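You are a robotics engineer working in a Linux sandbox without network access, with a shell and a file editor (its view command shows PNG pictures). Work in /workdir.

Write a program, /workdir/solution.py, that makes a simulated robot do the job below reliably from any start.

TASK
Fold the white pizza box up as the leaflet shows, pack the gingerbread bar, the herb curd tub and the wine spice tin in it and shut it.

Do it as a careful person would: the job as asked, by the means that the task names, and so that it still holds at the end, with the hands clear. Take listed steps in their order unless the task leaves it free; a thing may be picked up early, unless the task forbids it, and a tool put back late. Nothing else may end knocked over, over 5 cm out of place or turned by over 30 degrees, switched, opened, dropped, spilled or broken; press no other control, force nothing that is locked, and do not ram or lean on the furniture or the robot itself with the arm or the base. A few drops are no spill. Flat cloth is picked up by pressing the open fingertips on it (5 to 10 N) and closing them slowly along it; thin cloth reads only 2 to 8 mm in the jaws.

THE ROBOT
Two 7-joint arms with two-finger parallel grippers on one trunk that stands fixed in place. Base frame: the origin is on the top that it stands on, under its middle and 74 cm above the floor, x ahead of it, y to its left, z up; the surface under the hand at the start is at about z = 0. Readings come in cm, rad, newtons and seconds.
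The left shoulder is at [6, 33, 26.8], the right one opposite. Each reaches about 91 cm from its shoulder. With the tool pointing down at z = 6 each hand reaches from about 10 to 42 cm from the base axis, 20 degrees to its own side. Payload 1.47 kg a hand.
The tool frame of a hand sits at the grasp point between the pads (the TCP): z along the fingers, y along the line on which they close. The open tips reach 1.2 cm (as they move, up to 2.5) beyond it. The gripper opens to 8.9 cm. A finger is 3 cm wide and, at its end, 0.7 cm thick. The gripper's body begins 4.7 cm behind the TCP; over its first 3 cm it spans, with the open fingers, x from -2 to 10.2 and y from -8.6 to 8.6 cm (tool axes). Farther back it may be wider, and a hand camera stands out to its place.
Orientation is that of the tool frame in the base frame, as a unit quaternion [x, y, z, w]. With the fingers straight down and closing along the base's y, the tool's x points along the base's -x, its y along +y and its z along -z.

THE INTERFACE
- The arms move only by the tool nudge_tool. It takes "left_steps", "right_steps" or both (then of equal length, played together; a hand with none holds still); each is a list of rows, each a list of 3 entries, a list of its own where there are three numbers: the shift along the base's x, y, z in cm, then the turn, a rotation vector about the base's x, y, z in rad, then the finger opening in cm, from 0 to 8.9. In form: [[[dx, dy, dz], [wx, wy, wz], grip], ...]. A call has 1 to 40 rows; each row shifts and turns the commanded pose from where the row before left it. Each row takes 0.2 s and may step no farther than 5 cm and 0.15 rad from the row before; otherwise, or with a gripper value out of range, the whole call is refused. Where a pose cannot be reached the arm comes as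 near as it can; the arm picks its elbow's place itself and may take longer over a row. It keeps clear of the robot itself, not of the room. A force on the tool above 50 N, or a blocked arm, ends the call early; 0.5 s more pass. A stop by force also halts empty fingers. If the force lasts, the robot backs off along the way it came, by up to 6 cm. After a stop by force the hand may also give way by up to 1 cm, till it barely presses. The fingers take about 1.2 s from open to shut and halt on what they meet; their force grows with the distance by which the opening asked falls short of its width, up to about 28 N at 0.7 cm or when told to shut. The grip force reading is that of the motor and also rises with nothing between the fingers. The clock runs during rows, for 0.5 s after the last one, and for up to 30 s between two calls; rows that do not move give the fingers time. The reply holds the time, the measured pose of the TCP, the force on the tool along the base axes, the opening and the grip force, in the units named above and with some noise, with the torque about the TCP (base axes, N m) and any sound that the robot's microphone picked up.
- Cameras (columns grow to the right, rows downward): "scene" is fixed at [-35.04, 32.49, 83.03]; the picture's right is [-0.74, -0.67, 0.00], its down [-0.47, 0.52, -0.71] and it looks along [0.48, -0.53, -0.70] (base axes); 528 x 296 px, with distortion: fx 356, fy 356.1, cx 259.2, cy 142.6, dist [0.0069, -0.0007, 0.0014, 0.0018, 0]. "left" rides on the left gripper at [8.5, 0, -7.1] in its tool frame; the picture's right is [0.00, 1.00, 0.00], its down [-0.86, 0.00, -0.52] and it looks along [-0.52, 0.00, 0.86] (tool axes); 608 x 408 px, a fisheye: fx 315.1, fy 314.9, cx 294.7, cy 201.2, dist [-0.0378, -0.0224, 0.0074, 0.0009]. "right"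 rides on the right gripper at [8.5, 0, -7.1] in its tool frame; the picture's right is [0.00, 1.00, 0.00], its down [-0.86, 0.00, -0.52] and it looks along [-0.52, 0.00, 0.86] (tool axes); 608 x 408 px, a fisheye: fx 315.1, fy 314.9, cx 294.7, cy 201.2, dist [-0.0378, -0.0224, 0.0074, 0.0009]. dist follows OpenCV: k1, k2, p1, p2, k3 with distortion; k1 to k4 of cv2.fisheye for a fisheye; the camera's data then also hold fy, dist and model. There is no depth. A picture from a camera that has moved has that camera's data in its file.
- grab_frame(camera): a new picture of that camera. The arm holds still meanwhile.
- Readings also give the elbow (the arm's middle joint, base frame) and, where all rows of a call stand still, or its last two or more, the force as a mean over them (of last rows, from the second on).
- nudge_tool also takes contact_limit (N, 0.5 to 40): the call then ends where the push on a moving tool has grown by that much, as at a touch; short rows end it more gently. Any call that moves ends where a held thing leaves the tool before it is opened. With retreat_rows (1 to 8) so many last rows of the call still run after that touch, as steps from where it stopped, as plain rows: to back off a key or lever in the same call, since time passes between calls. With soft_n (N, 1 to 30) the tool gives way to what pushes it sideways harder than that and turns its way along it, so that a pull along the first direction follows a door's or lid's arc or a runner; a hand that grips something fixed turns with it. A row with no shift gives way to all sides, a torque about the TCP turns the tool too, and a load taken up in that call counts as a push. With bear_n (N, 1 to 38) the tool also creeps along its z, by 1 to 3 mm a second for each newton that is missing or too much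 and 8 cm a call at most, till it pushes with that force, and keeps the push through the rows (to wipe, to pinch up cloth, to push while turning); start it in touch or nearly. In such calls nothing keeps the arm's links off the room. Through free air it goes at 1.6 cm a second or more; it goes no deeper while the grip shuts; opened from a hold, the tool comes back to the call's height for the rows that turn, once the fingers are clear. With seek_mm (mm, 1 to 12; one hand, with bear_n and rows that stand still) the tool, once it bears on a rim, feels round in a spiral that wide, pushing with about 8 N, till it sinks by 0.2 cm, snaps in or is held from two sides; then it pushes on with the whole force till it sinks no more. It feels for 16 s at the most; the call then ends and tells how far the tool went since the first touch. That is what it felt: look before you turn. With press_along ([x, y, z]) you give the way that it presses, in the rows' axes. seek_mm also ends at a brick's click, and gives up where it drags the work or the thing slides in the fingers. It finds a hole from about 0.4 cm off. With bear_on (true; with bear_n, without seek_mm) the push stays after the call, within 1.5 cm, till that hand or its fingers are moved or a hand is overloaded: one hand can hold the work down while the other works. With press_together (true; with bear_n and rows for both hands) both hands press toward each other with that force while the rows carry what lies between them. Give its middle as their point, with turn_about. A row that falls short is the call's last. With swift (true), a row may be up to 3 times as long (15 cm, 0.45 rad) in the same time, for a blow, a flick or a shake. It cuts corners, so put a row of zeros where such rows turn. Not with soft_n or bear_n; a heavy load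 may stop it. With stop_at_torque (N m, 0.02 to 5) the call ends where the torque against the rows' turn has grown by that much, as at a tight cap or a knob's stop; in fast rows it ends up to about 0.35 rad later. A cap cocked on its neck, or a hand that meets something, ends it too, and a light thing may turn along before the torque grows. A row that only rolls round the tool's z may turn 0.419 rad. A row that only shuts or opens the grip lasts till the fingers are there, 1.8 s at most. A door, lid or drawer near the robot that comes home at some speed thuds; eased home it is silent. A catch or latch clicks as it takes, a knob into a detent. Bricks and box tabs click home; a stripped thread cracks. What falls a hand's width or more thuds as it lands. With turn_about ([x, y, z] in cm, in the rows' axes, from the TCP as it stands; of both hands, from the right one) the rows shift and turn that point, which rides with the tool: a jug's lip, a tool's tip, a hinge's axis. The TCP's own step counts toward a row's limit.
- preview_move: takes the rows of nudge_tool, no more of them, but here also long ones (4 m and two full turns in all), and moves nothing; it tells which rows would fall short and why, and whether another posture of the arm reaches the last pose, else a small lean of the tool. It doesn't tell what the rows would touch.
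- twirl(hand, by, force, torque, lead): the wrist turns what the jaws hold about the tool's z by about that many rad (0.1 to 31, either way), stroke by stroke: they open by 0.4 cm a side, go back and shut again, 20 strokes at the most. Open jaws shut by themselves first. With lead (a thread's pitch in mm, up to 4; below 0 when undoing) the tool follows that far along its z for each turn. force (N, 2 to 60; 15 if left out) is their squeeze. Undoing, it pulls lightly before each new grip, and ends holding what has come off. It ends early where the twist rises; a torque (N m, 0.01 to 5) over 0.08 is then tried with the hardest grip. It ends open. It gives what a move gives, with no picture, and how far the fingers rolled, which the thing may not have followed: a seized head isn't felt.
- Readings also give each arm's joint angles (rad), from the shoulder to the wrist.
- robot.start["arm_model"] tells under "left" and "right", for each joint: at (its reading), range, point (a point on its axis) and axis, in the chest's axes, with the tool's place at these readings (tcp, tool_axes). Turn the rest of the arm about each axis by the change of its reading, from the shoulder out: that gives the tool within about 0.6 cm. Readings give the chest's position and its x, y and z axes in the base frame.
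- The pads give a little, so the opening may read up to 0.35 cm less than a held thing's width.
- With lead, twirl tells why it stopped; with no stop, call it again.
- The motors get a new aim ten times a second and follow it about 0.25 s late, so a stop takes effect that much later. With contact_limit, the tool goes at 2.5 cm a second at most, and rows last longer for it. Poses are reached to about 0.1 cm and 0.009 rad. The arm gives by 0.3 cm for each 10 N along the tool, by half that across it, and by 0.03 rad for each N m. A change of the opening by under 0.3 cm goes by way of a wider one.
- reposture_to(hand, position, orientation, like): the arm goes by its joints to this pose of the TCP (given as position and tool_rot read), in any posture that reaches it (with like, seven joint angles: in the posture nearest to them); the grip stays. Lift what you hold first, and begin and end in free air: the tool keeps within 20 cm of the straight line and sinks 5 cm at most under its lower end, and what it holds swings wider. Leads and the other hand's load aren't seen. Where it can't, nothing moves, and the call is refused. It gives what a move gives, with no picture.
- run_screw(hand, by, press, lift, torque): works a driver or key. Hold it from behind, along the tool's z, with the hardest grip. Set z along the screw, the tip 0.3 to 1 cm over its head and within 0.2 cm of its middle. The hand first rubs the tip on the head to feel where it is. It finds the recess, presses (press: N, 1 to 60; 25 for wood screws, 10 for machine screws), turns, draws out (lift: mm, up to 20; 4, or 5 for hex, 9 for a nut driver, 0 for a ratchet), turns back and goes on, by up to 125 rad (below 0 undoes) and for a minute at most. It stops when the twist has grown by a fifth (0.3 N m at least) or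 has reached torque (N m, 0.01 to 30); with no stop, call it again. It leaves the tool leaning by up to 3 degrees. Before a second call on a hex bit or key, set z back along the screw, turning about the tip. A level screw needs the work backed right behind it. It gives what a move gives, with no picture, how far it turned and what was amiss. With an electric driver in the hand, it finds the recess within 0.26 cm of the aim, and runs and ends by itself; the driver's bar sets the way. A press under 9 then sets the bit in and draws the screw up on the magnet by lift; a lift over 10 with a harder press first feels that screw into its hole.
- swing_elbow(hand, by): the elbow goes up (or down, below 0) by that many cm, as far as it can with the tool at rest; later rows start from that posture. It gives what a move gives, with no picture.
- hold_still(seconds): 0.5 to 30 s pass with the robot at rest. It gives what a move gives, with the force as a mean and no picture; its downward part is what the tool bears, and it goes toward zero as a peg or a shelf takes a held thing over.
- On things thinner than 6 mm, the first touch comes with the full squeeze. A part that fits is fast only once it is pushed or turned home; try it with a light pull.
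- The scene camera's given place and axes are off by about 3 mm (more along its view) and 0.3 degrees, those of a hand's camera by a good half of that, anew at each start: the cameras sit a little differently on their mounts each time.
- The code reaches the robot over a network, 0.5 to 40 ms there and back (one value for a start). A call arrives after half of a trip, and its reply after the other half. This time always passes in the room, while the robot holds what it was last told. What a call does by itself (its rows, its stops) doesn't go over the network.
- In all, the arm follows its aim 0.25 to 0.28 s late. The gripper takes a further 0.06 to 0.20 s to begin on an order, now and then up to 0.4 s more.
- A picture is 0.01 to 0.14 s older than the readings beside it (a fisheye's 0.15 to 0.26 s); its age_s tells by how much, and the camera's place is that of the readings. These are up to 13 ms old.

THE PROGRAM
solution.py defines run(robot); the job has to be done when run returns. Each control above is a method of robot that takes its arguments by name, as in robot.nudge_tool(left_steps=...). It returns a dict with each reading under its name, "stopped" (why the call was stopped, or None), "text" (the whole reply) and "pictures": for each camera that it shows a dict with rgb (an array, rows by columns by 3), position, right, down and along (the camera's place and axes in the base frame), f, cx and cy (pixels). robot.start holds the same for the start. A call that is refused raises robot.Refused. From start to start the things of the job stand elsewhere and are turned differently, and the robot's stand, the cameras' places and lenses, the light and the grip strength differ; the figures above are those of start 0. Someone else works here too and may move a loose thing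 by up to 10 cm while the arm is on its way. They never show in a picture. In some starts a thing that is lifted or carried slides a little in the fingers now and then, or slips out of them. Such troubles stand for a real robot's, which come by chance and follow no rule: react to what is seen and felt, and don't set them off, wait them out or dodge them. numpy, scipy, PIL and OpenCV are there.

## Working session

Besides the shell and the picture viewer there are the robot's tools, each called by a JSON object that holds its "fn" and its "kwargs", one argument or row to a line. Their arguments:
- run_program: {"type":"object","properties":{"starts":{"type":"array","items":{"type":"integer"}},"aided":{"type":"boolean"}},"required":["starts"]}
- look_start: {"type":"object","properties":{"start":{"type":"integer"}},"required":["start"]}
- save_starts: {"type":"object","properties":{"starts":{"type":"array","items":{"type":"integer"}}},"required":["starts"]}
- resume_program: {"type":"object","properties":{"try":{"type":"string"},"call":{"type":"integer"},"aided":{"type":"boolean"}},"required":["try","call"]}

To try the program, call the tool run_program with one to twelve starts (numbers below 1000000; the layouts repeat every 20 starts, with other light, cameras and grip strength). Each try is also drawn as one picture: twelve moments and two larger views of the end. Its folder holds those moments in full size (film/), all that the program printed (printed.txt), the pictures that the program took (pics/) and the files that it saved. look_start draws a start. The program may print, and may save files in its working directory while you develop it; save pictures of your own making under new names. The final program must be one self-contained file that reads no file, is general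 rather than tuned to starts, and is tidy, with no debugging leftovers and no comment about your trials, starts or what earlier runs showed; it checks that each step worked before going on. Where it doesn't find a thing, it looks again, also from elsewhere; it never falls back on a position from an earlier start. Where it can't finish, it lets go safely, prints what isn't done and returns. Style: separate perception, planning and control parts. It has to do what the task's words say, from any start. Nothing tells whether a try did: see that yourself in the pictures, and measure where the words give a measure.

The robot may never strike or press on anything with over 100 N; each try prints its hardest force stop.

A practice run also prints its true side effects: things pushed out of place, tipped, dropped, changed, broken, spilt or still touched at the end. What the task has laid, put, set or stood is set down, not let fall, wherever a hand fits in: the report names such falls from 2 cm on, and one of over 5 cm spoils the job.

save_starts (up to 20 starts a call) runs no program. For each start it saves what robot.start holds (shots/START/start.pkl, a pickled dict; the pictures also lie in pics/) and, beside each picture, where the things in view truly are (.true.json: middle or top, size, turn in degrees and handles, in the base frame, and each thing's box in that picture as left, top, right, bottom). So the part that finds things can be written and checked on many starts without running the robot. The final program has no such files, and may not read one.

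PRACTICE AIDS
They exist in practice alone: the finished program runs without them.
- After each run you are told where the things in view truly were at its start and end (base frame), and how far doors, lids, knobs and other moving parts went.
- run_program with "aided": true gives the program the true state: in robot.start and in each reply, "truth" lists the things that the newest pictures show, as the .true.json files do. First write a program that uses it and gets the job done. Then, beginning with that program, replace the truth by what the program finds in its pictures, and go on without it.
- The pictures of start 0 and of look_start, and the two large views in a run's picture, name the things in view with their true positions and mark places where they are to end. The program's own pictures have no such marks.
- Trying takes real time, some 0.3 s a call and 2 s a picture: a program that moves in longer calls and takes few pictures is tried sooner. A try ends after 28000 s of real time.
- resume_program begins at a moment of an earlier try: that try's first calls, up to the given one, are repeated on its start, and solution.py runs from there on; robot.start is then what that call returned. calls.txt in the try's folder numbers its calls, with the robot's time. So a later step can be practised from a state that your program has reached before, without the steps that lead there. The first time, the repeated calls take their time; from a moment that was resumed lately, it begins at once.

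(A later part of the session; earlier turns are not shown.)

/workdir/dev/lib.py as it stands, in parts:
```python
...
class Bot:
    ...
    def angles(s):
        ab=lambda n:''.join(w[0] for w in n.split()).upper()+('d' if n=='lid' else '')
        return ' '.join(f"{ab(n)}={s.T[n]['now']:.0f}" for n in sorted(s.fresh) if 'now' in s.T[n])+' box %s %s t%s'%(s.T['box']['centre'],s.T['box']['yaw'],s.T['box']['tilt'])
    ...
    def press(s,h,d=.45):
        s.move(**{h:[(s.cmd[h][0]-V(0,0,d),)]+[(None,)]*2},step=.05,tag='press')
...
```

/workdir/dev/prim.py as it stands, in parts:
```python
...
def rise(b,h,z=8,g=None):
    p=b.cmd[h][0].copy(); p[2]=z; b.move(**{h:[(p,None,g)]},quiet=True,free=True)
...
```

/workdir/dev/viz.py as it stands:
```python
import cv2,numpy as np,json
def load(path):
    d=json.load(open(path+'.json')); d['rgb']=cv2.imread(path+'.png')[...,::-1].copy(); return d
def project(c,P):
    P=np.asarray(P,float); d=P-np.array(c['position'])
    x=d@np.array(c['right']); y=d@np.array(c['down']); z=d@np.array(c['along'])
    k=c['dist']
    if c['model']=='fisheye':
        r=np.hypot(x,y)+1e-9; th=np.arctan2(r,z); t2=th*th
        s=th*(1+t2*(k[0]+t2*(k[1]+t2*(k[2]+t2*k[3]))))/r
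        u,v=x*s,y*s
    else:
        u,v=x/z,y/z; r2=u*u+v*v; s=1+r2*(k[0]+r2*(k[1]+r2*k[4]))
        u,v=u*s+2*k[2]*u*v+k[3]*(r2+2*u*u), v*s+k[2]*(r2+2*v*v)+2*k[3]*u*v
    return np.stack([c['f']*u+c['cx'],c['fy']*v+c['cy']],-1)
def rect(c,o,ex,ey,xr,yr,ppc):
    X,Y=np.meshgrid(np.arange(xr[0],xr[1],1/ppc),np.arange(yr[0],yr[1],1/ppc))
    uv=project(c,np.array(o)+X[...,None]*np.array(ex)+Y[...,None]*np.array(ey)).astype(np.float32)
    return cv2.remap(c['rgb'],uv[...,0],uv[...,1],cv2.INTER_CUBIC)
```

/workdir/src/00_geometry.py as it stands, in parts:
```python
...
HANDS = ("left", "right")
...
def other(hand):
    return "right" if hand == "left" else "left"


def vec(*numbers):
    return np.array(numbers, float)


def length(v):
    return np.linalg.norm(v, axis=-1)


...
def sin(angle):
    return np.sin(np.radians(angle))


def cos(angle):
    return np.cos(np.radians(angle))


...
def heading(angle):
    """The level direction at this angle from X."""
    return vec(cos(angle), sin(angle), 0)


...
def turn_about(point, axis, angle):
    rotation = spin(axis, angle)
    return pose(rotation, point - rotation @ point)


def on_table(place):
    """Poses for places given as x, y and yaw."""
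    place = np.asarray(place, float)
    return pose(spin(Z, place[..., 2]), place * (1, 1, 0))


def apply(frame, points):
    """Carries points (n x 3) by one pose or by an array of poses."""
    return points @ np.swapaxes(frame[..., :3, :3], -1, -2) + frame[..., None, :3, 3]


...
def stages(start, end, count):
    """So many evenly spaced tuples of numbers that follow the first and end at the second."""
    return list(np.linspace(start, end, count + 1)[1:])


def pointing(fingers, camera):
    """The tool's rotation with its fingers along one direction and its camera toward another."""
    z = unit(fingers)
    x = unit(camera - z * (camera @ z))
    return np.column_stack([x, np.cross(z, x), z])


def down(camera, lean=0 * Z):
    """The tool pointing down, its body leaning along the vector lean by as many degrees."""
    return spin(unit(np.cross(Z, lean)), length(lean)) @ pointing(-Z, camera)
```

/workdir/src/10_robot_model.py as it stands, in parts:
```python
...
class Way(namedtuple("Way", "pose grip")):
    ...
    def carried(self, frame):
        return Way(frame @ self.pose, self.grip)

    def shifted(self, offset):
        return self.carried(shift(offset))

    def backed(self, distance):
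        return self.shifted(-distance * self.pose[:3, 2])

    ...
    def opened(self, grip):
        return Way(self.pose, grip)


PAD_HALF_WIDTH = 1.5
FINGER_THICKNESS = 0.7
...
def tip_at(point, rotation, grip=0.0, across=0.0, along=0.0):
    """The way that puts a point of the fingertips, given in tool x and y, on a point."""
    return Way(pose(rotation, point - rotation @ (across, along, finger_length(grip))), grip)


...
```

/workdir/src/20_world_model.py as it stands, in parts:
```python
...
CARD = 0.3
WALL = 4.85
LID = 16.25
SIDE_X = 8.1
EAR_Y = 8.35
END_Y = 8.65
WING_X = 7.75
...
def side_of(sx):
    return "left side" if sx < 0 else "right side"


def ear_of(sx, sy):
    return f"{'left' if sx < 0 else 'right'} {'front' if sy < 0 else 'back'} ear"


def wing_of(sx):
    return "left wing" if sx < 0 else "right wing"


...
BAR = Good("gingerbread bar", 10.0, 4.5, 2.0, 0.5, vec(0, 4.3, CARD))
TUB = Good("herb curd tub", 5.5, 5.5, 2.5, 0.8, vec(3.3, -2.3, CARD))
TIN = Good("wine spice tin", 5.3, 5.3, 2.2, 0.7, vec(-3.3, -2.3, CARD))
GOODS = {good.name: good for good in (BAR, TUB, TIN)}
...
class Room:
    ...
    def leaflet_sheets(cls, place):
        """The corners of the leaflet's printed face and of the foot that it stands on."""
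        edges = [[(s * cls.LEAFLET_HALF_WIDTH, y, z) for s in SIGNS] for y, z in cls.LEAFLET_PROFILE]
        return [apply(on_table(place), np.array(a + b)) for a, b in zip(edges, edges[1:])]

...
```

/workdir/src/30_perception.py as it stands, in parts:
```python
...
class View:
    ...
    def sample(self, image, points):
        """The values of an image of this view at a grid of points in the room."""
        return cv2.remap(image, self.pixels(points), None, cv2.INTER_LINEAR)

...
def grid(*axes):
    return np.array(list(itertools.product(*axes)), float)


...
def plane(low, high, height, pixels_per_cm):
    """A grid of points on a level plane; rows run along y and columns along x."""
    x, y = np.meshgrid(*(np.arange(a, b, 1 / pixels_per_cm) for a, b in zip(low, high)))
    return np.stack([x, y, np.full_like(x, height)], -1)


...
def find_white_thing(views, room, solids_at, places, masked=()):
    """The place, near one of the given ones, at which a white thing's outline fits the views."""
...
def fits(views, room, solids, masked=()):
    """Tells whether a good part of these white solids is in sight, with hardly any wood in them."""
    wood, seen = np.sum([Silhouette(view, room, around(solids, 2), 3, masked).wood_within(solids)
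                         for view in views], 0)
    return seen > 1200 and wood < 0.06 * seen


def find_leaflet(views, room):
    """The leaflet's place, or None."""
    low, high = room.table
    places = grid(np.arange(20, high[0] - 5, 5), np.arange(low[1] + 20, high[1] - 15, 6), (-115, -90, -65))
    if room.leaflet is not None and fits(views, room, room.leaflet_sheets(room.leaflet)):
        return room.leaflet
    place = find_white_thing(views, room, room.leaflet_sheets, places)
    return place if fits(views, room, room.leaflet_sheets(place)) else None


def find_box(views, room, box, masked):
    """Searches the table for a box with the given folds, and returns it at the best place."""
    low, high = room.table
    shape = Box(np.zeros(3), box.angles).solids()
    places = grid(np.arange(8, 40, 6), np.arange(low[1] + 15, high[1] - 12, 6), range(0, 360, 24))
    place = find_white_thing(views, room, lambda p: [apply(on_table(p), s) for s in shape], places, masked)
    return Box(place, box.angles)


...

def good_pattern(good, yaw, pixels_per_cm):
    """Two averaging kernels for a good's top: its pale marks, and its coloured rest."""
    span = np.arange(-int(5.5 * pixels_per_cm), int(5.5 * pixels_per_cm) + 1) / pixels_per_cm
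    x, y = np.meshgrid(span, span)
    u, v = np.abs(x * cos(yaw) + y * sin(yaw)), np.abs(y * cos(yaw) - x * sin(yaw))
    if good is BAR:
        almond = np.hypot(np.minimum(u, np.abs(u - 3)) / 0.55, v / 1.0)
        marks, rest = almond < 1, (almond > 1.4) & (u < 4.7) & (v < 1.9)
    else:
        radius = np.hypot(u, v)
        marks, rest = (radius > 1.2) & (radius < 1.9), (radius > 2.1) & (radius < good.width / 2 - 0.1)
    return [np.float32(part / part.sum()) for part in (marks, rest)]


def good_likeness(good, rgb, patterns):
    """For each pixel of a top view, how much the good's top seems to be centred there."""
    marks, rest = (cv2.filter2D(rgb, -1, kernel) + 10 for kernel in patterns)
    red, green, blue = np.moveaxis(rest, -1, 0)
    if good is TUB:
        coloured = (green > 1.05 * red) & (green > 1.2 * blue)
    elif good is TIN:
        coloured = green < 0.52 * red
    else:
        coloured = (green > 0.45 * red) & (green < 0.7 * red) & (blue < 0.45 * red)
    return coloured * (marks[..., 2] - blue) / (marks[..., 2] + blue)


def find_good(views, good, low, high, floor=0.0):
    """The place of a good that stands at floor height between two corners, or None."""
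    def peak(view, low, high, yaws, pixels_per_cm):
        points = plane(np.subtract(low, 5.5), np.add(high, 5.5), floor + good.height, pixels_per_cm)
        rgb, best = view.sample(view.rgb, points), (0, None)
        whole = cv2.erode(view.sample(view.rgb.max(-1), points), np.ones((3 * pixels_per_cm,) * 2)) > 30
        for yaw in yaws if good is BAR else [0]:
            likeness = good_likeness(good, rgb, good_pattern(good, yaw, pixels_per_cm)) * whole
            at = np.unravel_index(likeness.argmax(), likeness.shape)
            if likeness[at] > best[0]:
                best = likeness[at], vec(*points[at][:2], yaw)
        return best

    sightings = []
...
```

```bash
cd /workdir; python3 - <<'E'
s=open('src/30_perception.py').read()
a=s.index("def find_leaflet"); b=s.index("def find_box")
s=s[:a]+'''def find_leaflet(views, room):
    """The place of the leaflet, which stands on the far half of the table, or None."""
    low, high = room.table
    middle = (low[0] + high[0]) / 2
    places = grid(np.arange(middle + 7, high[0] - 5, 5), np.arange(low[1] + 20, high[1] - 15, 6),
                  (-115, -90, -65))
    place = find_white_thing(views, room, lambda p: room.leaflet_sheets(p) * int(p[0] > middle), places)
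    return place if fits(views, room, room.leaflet_sheets(place)) else None


'''+s[b:]
a=s.index("def good_pattern")
s=s[:a]+'''def good_pattern(good, yaw, pixels_per_cm):
    """Averaging kernels for a good's top: first its coloured part, then each of its pale marks."""
    span = np.arange(-int(5.5 * pixels_per_cm), int(5.5 * pixels_per_cm) + 1) / pixels_per_cm
    x, y = np.meshgrid(span, span)
    u, v = x * cos(yaw) + y * sin(yaw), y * cos(yaw) - x * sin(yaw)
    if good is BAR:
        almonds = np.array([np.hypot((u - at) / 0.55, v / 1.0) for at in (-3, 0, 3)])
        parts = [(almonds.min(0) > 1.4) & (np.abs(u) < 4.7) & (np.abs(v) < 1.9), *(almonds < 1)]
    else:
        radius = np.hypot(u, v)
        parts = [(radius > 2.1) & (radius < good.width / 2 - 0.1), (radius > 1.2) & (radius < 1.9)]
    return [np.float32(part / part.sum()) for part in parts]


def good_likeness(good, rgb, pattern):
    """For each pixel of a top view, how much the good's top seems to be centred there."""
    red, green, blue = np.moveaxis(cv2.filter2D(rgb, -1, pattern[0]) + 10, -1, 0)
    pale = np.min([cv2.filter2D(rgb[..., 2], -1, mark) for mark in pattern[1:]], 0) + 10
    if good is TUB:
        coloured = (green > 1.05 * red) & (green > 1.2 * blue)
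    elif good is TIN:
        coloured = green < 0.52 * red
    else:
        coloured = (green > 0.45 * red) & (green < 0.7 * red) & (blue < 0.45 * red)
    return coloured * (pale - blue) / (pale + blue)


def find_good(views, good, low, high, floor=0.0):
    """The place of a good that stands at floor height between two corners, or None."""
    def peak(view, low, high, yaws, pixels_per_cm):
        points = plane(np.subtract(low, 6), np.add(high, 6), floor + good.height, pixels_per_cm)
        rgb, best = view.sample(view.rgb, points), (0, None)
        for yaw in yaws if good is BAR else [0]:
            likeness = good_likeness(good, rgb, good_pattern(good, yaw, pixels_per_cm))
            at = np.unravel_index(likeness.argmax(), likeness.shape)
            if likeness[at] > best[0]:
                best = likeness[at], vec(*points[at][:2], yaw)
        return best

    for view in sorted(views, key=lambda view: view.camera["model"] != "fisheye"):
        likeness, place = peak(view, low, high, range(0, 180, 12), 3)
        if likeness > 0.12:
            likeness, place = peak(view, place[:2], place[:2], place[2] + np.arange(-8, 9, 2), 8)
        if likeness > (0.22 if good is TUB else 0.36):
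            return place
    return None
'''
open('src/30_perception.py','w').write(s)
E
python3 dev/per1.py | tail -24
cat >> src/20_world_model.py <<'E'


class World:
    """All that is known of the things: the room, the box, and the places of the loose goods."""

    def __init__(self, room):
        self.room = room
        self.box = None
        self.loose = {}
        self.packed = []
        self.latched = False
        self.bare_spots = None

    def clutter(self):
        """The solids that hide the table in pictures, or could be taken for the box."""
        solids = self.room.leaflet_sheets(self.room.leaflet)
        for good, place in self.goods():
            corners = np.array(list(itertools.product(SIGNS, SIGNS, (0, 2))))
            solids.append(apply(on_table(place), corners * vec(good.length, good.width, good.height) / 2))
        return solids

    def goods(self):
        return [(GOODS[name], place) for name, place in self.loose.items()]
E
cat > src/40_motions.py <<'E'


# ======================================================================================
# Planning: what one hand can do to the box, in the box frame
# ======================================================================================

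class Motion:
    """Its keys are the ways that span it, from the one it hovers at to the one it leaves at.

    It may touch the panels in touches, and cost is what speaks against it at any place.
    """
    keys = ()
    touches = ()
    cost = 0.0


def slope(angle):
    """The direction that rises from Y by this angle."""
    return vec(0, cos(angle), sin(angle))


def lid_point(back, lid, along, inward=0.0):
    """A point so far along the lid from its hinge, and so far off its inner face."""
    return (vec(0, END_Y, CARD / 2) + WALL * slope(back) + along * slope(back + lid)
            + inward * slope(back + lid + 90))


def finger_corner(point, rotation, toward):
    """The way that puts on a point the wide edge of the closed fingers that faces a direction."""
    return tip_at(point, rotation, along=FINGER_THICKNESS * np.sign(rotation[:, 1] @ toward))


class Press(Motion):
    """Closed fingers that hold a flat panel down."""

    def __init__(self, x, y, camera, lean=0 * Z):
        rotation = down(camera, lean)
        lowest = PAD_HALF_WIDTH * abs(rotation[2, 0]) + FINGER_THICKNESS * abs(rotation[2, 1])
        self.contact = tip_at(vec(x, y, CARD + lowest), rotation)
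        self.keys = [self.contact.backed(8), self.contact]
        self.cost = length(lean) / 40


class PadStroke(Motion):
    """The pad of the outer finger at a panel's free edge, in the plane across a hinge."""

    def __init__(self, hinge, outward, camera):
        self.hinge, self.outward = hinge, outward
        self.rotation = down(camera, 6 * outward)

    def at(self, out, up, grip):
        along = np.sign(self.rotation[:, 1] @ self.outward) * grip / 2
        return tip_at(self.hinge + out * self.outward + up * Z, self.rotation, grip, along=along)


class Peel(PadStroke):
    """Pushes on the edge of a flat panel and lifts it by friction, which breaks its crease.

    The arc lists the angles that the edge goes through, with the slack that it is given there.
    """

    def __init__(self, hinge, outward, camera, reach, grip, push, arc, touches):
        super().__init__(hinge, outward, camera)
        self.reach, self.grip, self.push, self.arc, self.touches = reach, grip, push, arc, touches
        self.start = reach + 0.9
        self.keys = [self.at(self.start, 8, grip), self.at(self.start, 0, grip),
                     self.lift(reach - 1, 0)[-1], self.at(self.start, 8, grip)]

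    def lift(self, out, up):
        return [self.at((out + slack) * cos(angle), up + (out + slack) * sin(angle), self.grip)
                for angle, slack in self.arc]

    def leave(self):
        return [self.at(self.reach - 0.9, 3.8, self.grip), self.at(self.start, 3.6, self.grip)]


def side_peel(sx, y, camera):
    arc = ((4, 0), (14, -0.1), (28, -0.1), (42, -0.05), (52, 0))
    return Peel(vec(sx * SIDE_X, y, 0), sx * X, camera, WALL, 4.5, 14, arc, [side_of(sx)])


def front_peel(x, camera):
    arc = ((3, 0), (10, 0), (20, 0.05), (30, 0.1), (40, 0.15), (50, 0.25), (60, 0.3))
    return Peel(vec(x, -13.85, 0), -Y, camera, 5.15, 5.0, 12, arc, ["inner wall"])


class SideFold(PadStroke):
    """Takes a lifted side far past upright, so that it springs back to upright."""

    def __init__(self, sx, y, camera):
        super().__init__(vec(sx * SIDE_X, y, 0), sx * X, camera)
        self.touches = [side_of(sx), ear_of(sx, -1), ear_of(sx, 1)]
        self.rise = [self.at(out, up, 3.5) for out, up in (
            (5.6, 0.55), (4.6, 0.55), (4.15, 1.2), (3.75, 1.8), (3.35, 2.3), (2.8, 2.8), (2.1, 3.1))]
        self.rise += [self.face(angle) for angle in (75, 90, 105, 120, 130, 140, 150, 158)]
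        self.keys = [self.at(5.7, 8, 3.5), self.rise[0], self.face(90), self.face(165), self.at(1.2, 8, 2.5)]

    def face(self, angle):
        radius = 3.9 + 0.02 * max(angle - 158, 0)
        return self.at(radius * cos(angle) + 0.15 * sin(angle),
                       0.15 + radius * sin(angle) - 0.15 * cos(angle), 2.5)


class EarFold(Motion):
    """Closed fingers that swing an ear far in, so that it springs back to square."""

    def __init__(self, sx, sy, camera, now):
        self.sx, self.sy, self.rotation = sx, sy, down(camera)
        self.touches = [ear_of(sx, sy), side_of(sx)]
        self.cost = abs(camera @ Y)
        self.swing = [self.at(angle) for angle in np.arange(163, min(now, 60) - 26, -11)[::-1]]
        self.release = [self.at(angle) for angle in (147, 129, 111, 93, 75)]
        self.keys = [self.swing[0].shifted(6.5 * Z), self.swing[0], self.at(70), self.swing[-1],
                     self.at(75).shifted(6.5 * Z)]

    def at(self, angle):
        along = cos(angle) * self.sy * Y - sin(angle) * self.sx * X
        behind = sin(angle) * self.sy * Y + cos(angle) * self.sx * X
        clear = np.abs(behind @ self.rotation) @ (PAD_HALF_WIDTH, FINGER_THICKNESS, 0) + CARD / 2
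        return tip_at(vec(self.sx * SIDE_X, self.sy * EAR_Y, 1.2) + 4 * along + clear * behind, self.rotation)


class FrontRoll(Motion):
    """The narrow side of the closed fingers rolls the front wall over the ears, into its slots."""

    touches = ["front wall", "wall top", "inner wall", ear_of(-1, -1), ear_of(1, -1)]

    def __init__(self, sx, tilt):
        def at(x, out, up, lean, edge, tilted=0):
            rotation = down(-Y, -lean * Y + tilted * X)
            return tip_at(vec(sx * x, -END_Y - out, up), rotation, across=edge * PAD_HALF_WIDTH)

        self.cost = abs(tilt) / 40
        self.rise = [at(4.4, out, up, 8, -1, tilt) for out, up in (
            (11.85, 0.45), (9.6, 0.45), (9, 1.8), (8.3, 3.1), (6.6, 5), (4.3, 6.4))]
        self.rise += [at(3, 1.5, 7.2, 8, -1, tilt), at(2, -1, 7.6, 8, -1)]
        self.roll = [at(1, -2.6, 7.3, 10, -1), at(1, -3.9, 6.4, 12, -1)]
        self.roll += [at(1, out, up, lean, 1) for out, up, lean in (
            (-3.7, 5.7, 12), (-3.6, 4.6, 10), (-3.2, 3.3, 6), (-2.5, 2.3, 2), (-2.6, 1.6, 0),
            (-2.7, 0.8, 0), (-2.6, 0.42, 0))]
        self.shove = [at(1, out, 0.42, 0, 1) for out in (-1.6, -0.6, -0.1, 0.4)]
        self.leave = [at(1, -2.5, 0.8, 0, 1), at(1, -3.5, 4, 0, 1), at(1, -3.5, 7, 6, 1)]
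        self.keys = [self.rise[0].shifted(7 * Z), self.rise[0], self.rise[-1], self.roll[2],
                     self.roll[3], self.roll[-1], self.on_rim(sx, 8)]

    @staticmethod
    def on_rim(x, height):
        return tip_at(vec(x, -8.2, height), down(-Y))


def tilted(way, tilt):
    """A way that rides with the tray as that is tipped onto its front edge."""
    return way.carried(turn_about(-8.8 * Y, X, tilt))


class SideGrip(Motion):
    """Pinches an upright side from above, to slide the box."""

    def __init__(self, sx, y, camera):
        self.grasp = tip_at(vec(sx * SIDE_X, y, 2.2), down(camera))
        self.keys = [self.grasp.shifted(6 * Z).opened(3.5), self.grasp.opened(3.5)]
        self.touches = [side_of(sx)]
        self.cost = abs(y) / 20


class TrayTilt(Motion):
    """Pinches the front wall to tip the tray, which lifts the flap, and then holds the base."""

    TILT = 20

    def __init__(self, sx, camera):
        fingers = -cos(10) * Z - sin(10) * sx * X
        self.grasp = tip_at(vec(4.5 * sx, -8.3, 1.6), pointing(fingers, camera))
        self.above = self.grasp.shifted(6 * Z).opened(3.5)
        self.press = Press(0, -1, camera, -8 * Y)
        self.keys = [self.above, self.grasp.opened(3.5), tilted(self.grasp, self.TILT), *self.press.keys[::-1]]
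        self.touches = FrontRoll.touches


class FlapGrip(Motion):
    """Pinches the flap from its free edge, and with it sets the back wall, the lid and the flap.

    A stance is the three angles. The hand is skewed sideways, so that it passes the other one.
    """

    touches = ["lid", "flap", wing_of(-1), wing_of(1)]

    def __init__(self, skew, camera, capture, stances, tilt=0):
        self.skew, self.camera, self.stances, self.tilt = skew, camera, stances, tilt
        self.opening = 7.0 if tilt else 5.0
        self.capture = capture
        self.grasp = tilted(self.at(capture), tilt)
        self.cost = abs(abs(skew) - 25) / 30
        self.keys = [self.grasp.backed(7).opened(self.opening), self.grasp.opened(self.opening),
                     *map(self.at, stances), self.at(stances[-1]).backed(7).opened(4)]

    def at(self, stance, slack=0.0):
        back, lid, flap = stance
        edge = slope(back + lid + flap)
        point = (lid_point(back, lid, LID + slack) + (1.2 + 0.75 * abs(sin(self.skew))) * edge
                 + 2 * np.sign(self.skew) * X)
        return tip_at(point, pointing(-cos(self.skew) * edge - sin(self.skew) * X, self.camera))


class WingGrip(Motion):
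    """Pinches a wing of the raised lid and rolls it far in."""

    def __init__(self, sx, sense, back, lid, now):
        self.sx, self.sense, self.back, self.lid = sx, sense, back, lid
        self.touches = [wing_of(sx), "lid", "flap"]
        self.cost = 0.3 * (sense > 0)
        first = max(35, now)
        self.grasp = self.at(first)
        self.roll = [self.at(angle) for angle in stages(first, 125, 7)]
        self.release = [self.at(angle) for angle in (110, 95, 80, 68)]
        self.keys = [self.grasp.backed(6).opened(6.5), self.grasp.opened(6.5), self.at(80),
                     self.roll[-1], self.release[-1].backed(7).opened(2.5)]

    def at(self, angle):
        across = cos(angle) * self.sx * X + sin(angle) * slope(self.back + self.lid + 90)
        fingers = -cos(48) * slope(self.back + self.lid) - sin(48) * across
        point = lid_point(self.back, self.lid, 8.7) + self.sx * WING_X * X + 2.4 * across
        return tip_at(point, pointing(fingers, self.sense * across))


class WingPeg(Motion):
    """One of two closed hands that squeeze the wings and carry the lid until they are inside.

    A stance is the angles of the back wall and the lid, and how far the hands pull ahead of
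    them, which keeps the back wall upright so that the wings pass the back ears.
    """

    STANCES = ((55, 30, 0.4), (72, 42, 1.0), (86, 52, 1.6), (90, 62, 2.0), (90, 73, 2.2))

    def __init__(self, sx, back, lid):
        self.sx, self.start = sx, (back, lid, 0)
        self.touches = ["lid", "flap", wing_of(sx), side_of(sx)]
        self.beside = self.at(self.start, 12)
        self.keys = [self.beside.shifted(5 * Z), self.beside, self.at(self.start), self.at(self.STANCES[1]),
                     self.at(self.STANCES[-1], 9.8), self.at(self.STANCES[-1], 11).shifted(7 * Z)]

    def at(self, stance, out=7.15):
        back, lid, pull = stance
        point = lid_point(back, lid, 10.5, 2.0) + self.sx * out * X - pull * Y
        return tip_at(point, down(self.sx * X, 5 * self.sx * X), across=-PAD_HALF_WIDTH)


def closing_lid_point(ajar, along, outward=0.0):
    """A point along the lid, and off it, as it stands ajar by an angle on the upright back wall."""
    return vec(0, 8.85, 4.95) + along * slope(180 - ajar) + outward * slope(90 - ajar)


class LidFinger(Motion):
    """Closed fingers that press the lid down."""

    touches = ["lid", "back wall", wing_of(-1), wing_of(1)]

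    def __init__(self, camera, lean, ajar):
        self.rotation = down(camera, 12 * Y + lean * X)
        self.cost = abs(lean) / 20
        self.keys = [self.at(ajar, 5, 5), self.at(10), self.at(8, 5, 7)]

    def at(self, ajar, along=5.0, outward=0.0):
        lift = PAD_HALF_WIDTH * abs(self.rotation[2, 0]) * Z
        return finger_corner(closing_lid_point(ajar, along, outward) + lift, self.rotation, -Y)


class FlapFinger(Motion):
    """Closed fingers that fold the flap under the lid and guide it behind the front wall."""

    touches = ["lid", "flap", "front wall", "wall top", "inner wall"]

    def __init__(self, camera, lean, overshoot):
        self.rotation, self.overshoot = down(camera, -12 * Y + lean * X), overshoot
        self.cost = abs(lean) / 40
        self.keys = [self.at(22, 20, 4), self.at(22, 85), self.at(12, 88),
                     self.at(12, 88).shifted(7 * Z - 5 * Y)]

    def at(self, ajar, droop, off=0.0):
        point = (closing_lid_point(ajar, LID) + 2.9 * slope(180 + droop) + (0.15 + off) * slope(90 + droop)
                 + self.overshoot * np.clip((droop - 45) / 40, 0, 1) * Y)
        return finger_corner(np.maximum(point, (-np.inf, -np.inf, 5.7)), self.rotation, Y)


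def grasp_on(good, azimuth, pitch):
    """The way that grips a good, in the good's frame, leaning by pitch toward the camera."""
    rotation = down(heading(azimuth), pitch * heading(azimuth))
    height = max(good.grasp_height, 0.3 + PAD_HALF_WIDTH * abs(sin(pitch)))
    point = height * Z + (good.height / 2 - height) * np.tan(np.radians(-pitch)) * heading(azimuth)
    return tip_at(point, rotation, good.width)


class Berthing(Motion):
    """Sets a good down at its berth in the box."""

    def __init__(self, good, azimuth, pitch):
        self.azimuth, self.pitch = azimuth, pitch
        self.grasp = grasp_on(good, azimuth, pitch).shifted(good.berth).opened(good.width + 0.8)
        self.keys = [self.grasp.shifted(7 * Z), self.grasp]
        self.cost = abs(pitch) / 30


# ======================================================================================
# Planning: the steps of the leaflet
# ======================================================================================

class Step(namedtuple("Step", "name action casts shapes outcomes doubts")):
    """One thing to do to the box.

    A cast is one choice of (hand, motion) pairs that does it, by the action of that name. Shapes
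    are folds that the box goes through, outcomes those it may be left in (the wanted one first),
    and doubts the spreads of the angles that are measured afterwards.
    """


def either_way(workers, helpers):
    return [((hand, worker), (other(hand), helper))
            for worker in workers for helper in helpers for hand in HANDS]


def peel_side(sx):
    name, casts = side_of(sx), []
    for y in (-4.5, 0, 4.5):
        holders = [Press(-sx * x, 0.8 * y, s * Y, -sx * lean * X)
                   for s in SIGNS for x, lean in ((2.5, 12), (1.5, 20))]
        casts += either_way([side_peel(sx, y, s * Y) for s in SIGNS], holders)
    return Step(f"lift the {name}", "peel", casts, [{name: 10}, {name: 52}],
                [{name: 19}, {}], {name: 12})


def fold_side(sx):
    name, casts = side_of(sx), []
    for y in (-4.5, -3, 3, 4.5):
        holders = [Press(-sx * x, -np.sign(y) * across, s * Y, -sx * lean * X)
                   for s in SIGNS for x, across, lean in ((6, 3, 12), (4, 2, 20), (4, 4, 12))]
        casts += either_way([SideFold(sx, y, s * Y) for s in SIGNS], holders)
    return Step(f"fold up the {name}", "fold_side", casts, [{name: 10}, {name: 60}, {name: 140}],
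                [{name: 92}, {name: 55}, {}], {name: 10})


def fold_ear(box, sx, sy):
    name, cameras = ear_of(sx, sy), (X, -X, Y, -Y)
    workers = [EarFold(sx, sy, camera, box.angles[name]) for camera in cameras]
    holders = [Press(x, -sy * y, camera) for x, y in ((0, 7.5), (0, 11), (-4 * sx, 6)) for camera in cameras]
    return Step(f"fold in the {name}", "fold_ear", either_way(workers, holders), [{}],
                [{name: 82}, {}], {name: 12, side_of(sx): 4})


def front_holders(x):
    return [Press(x, 6.5, camera, lean) for camera in (Y, X, -X) for lean in (15 * X, -15 * X, 12 * Y, 0 * Z)]


def peel_front():
    casts = [cast for sx in SIGNS for cast in either_way(
        [front_peel(4.4 * sx, s * X) for s in SIGNS], front_holders(3.5 * sx))]
    curled = {"front wall": 2, "wall top": 8, "inner wall": 8}
    return Step("lift the front wall", "peel", casts, [{"front wall": 5, "wall top": 40}],
                [curled, {}], dict.fromkeys(curled, 8))


def roll_front():
    def folds(front, top, inner):
        return {"front wall": front, "wall top": top, "inner wall": inner}

    casts = [cast for sx in SIGNS for cast in either_way(
        [FrontRoll(sx, tilt) for tilt in (-8, 0, 8)], front_holders(2 * sx))]
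    return Step("roll the front wall into its slots", "roll_front", casts,
                [folds(10, 0, 0), folds(50, 10, 10), folds(90, 20, 20)],
                [folds(90, 83, 96), folds(70, 45, 45), folds(30, 15, 15), {}], folds(8, 8, 8))


def lid_folds(back, lid, flap=None):
    return {"back wall": back, "lid": lid, **({} if flap is None else {"flap": flap})}


def flap_grips(capture, stances, skews, tilt=0):
    return [FlapGrip(s * skew, camera, capture, stances, tilt)
            for skew in skews for s in SIGNS for camera in (X, -X)]


def raise_lid(box):
    """From flat the tray is tipped to offer the flap; a lid that stands a little is taken as it is."""
    stances = [(25, 10, 15), (50, 20, 5), (70, 22, -8), (88, 20, -15), (60, 16, -10), (40, 10, 0)]
    now = tuple(box.angles[name] for name in lid_folds(0, 0, 0))
    if lid_point(*now[:2], LID)[2] < 6:
        workers = flap_grips((now[0] - 5, now[1] - 4, 34), stances, (10, 25), TrayTilt.TILT)
        helpers = [TrayTilt(sx, s * X) for sx in SIGNS for s in SIGNS]
    else:
        workers, helpers = flap_grips(now, stances, (10, 25)), lid_holders()
    return Step("raise the back wall and the lid", "raise_lid", either_way(workers, helpers),
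                [lid_folds(6, 0), lid_folds(20, 0), lid_folds(50, 20), lid_folds(88, 20)],
                [lid_folds(39, 6, 0), lid_folds(15, 3, 0), {}], lid_folds(12, 10, 12))


def lid_holders():
    return [Press(x, -2, camera, -8 * Y) for x in (-3, 3) for camera in (X, -X, -Y)]


def fold_flap(box):
    now = tuple(box.angles[name] for name in lid_folds(0, 0, 0))
    stances = [(56, 48, -10), (38, 20, 30), (35, 14, 75), (34, 14, 115), (38, 19, 60)]
    return Step("crease the lid and fold in the flap", "fold_flap",
                either_way(flap_grips(now, stances, (25, 40)), lid_holders()),
                [{}, lid_folds(56, 48), lid_folds(34, 14)],
                [lid_folds(39, 15, 58), lid_folds(39, 15, 20), {}], lid_folds(8, 8, 15))


def fold_wing(box, sx):
    name = wing_of(sx)
    workers = [WingGrip(sx, s, box.angles["back wall"], box.angles["lid"], box.angles[name]) for s in SIGNS]
    holders = [Press(-3 * sx, -3.5, camera, lean) for camera in (X, -X, -Y) for lean in (0 * Z, -10 * Y)]
    return Step(f"fold in the {name}", "fold_wing", either_way(workers, holders), [{}],
                [{name: 64}, {name: 30}, {}], {name: 12, **lid_folds(5, 5)})


def berth(good, hand, pitches):
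    casts = [((hand, Berthing(good, azimuth, pitch)),) for azimuth in (0, 180) for pitch in pitches]
    return Step(f"pack the {good.name}", None, casts, [{}], [{}], {})


HALF_SHUT = {**lid_folds(85, 66), wing_of(-1): 88, wing_of(1): 88}
SHUT = {**HALF_SHUT, **lid_folds(88, 92, 87)}


def lower_lid(box):
    pegs = [WingPeg(sx, box.angles["back wall"], box.angles["lid"]) for sx in SIGNS]
    return Step("lower the lid with its wings inside", "lower_lid", either_way(pegs[:1], pegs[1:]),
                [{}, lid_folds(72, 42), HALF_SHUT], [HALF_SHUT, lid_folds(50, 35), {}], lid_folds(8, 12, 12))


def tuck_flap(box, overshoot):
    ajar = 180 - box.angles["back wall"] - box.angles["lid"]
    guides = [FlapFinger(s * X, lean, overshoot) for s in SIGNS for lean in (-10, 0, 10)]
    pressers = [LidFinger(s * X, lean, ajar) for s in SIGNS for lean in (-8, 0, 8)]
    return Step("tuck in the flap", "tuck_flap", either_way(guides, pressers), [{}],
                [SHUT, {**HALF_SHUT, **lid_folds(87, 78, 65)}, {}, lid_folds(45, 30)], lid_folds(4, 8, 12))


def shut_lid():
    pressers = [LidFinger(s * X, lean, 8) for s in SIGNS for lean in (-8, 0, 8)]
    for presser in pressers:
        presser.keys = [presser.at(8, 13, 5), presser.at(0, 13), presser.at(8, 13, 5)]
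    return Step("press the lid shut", "shut_lid", [((hand, p),) for p in pressers for hand in HANDS],
                [{}], [SHUT, {}], lid_folds(4, 8, 12))
E
```

```text
2 (array([ -8., -82.]), array([62., 39.])) leaf [ 46.75 -11.25 -94.75] [46.0, -11.0, 13.3] -96.0
  box [ 17.75 -14.75 142.5 ] [ 17.85 -14.35 142.25] [17.8, -14.2, 0.2] 142.0 True [array([ 18.  , -14.55, 142.25]), array([ 17.65, -14.05, 142.88]), array([ 18.25, -13.85, 142.25])]
   gingerbread bar [ 11.46 -58.46  54.  ] [11.6, -58.3, 1.0] 53.0
   herb curd tub [ 2.88 11.21  0.  ] [2.7, 11.5, 1.3] 141.0
   wine spice tin [28.13 12.    0.  ] [28.0, 12.2, 1.1] 5.0
  t [0.21 0.17 1.97 0.21 2.66]
4 (array([ -8., -83.]), array([62., 40.])) leaf [  44.25  -31.5  -106.5 ] [43.6, -30.7, 13.3] -108.0
  box [ 12.75 -13.5  178.5 ] [ 12.9  -13.4  177.75] [13.2, -13.2, 0.2] 178.0 True [array([ 13.  , -13.55, 178.  ]), array([ 12.9, -12.8, 178. ]), array([ 13.1 , -13.5 , 178.25])]
   gingerbread bar None [29.8, -64.7, 1.0] 64.0
   herb curd tub [ 1.46 12.    0.  ] [1.7, 12.2, 1.3] 22.0
   wine spice tin [10.54 18.46  0.  ] [10.8, 18.5, 1.1] 90.0
  t [0.19 0.16 2.09 0.16 3.37]
9 (array([ -7., -73.]), array([63., 49.])) leaf [ 42.75 -14.   -90.  ] [42.3, -13.8, 13.3] -92.0
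  box [ 15.75 -10.75 187.5 ] [ 15.7  -10.3  187.25] [15.9, -10.3, 0.2] 187.0 True [array([ 15.85, -10.5 , 187.5 ]), array([ 15.55, -10.2 , 187.38]), array([ 16.4 , -11.4 , 187.25])]
   gingerbread bar [  2.46 -48.67  38.  ] [3.0, -48.8, 1.0] 40.0
   herb curd tub [0.54 9.87 0.  ] [0.4, 10.0, 1.3] 58.0
   wine spice tin None [19.6, 19.0, 1.1] 92.0
  t [0.19 0.18 2.24 0.13 2.87]
13 (array([ -7., -63.]), array([62., 60.])) leaf [ 47.    -6.   -84.75] [46.5, -6.1, 13.3] -85.0
  box [ 19.25  13.5  181.5 ] [ 19.    13.05 181.5 ] [19.1, 12.8, 0.2] 181.0 True [array([ 18.95,  12.95, 181.38]), array([ 19.05,  13.05, 181.5 ]), array([ 19.3 ,  13.  , 181.38])]
   gingerbread bar [ 30.88 -40.67  10.  ] [31.0, -40.8, 1.0] 9.0
   herb curd tub [17.67 40.33  0.  ] [17.6, 39.6, 1.3] 80.0
   wine spice tin [44.   27.79  0.  ] [44.2, 27.9, 1.1] 97.0
  t [0.18 0.17 1.93 0.16 2.75]
```

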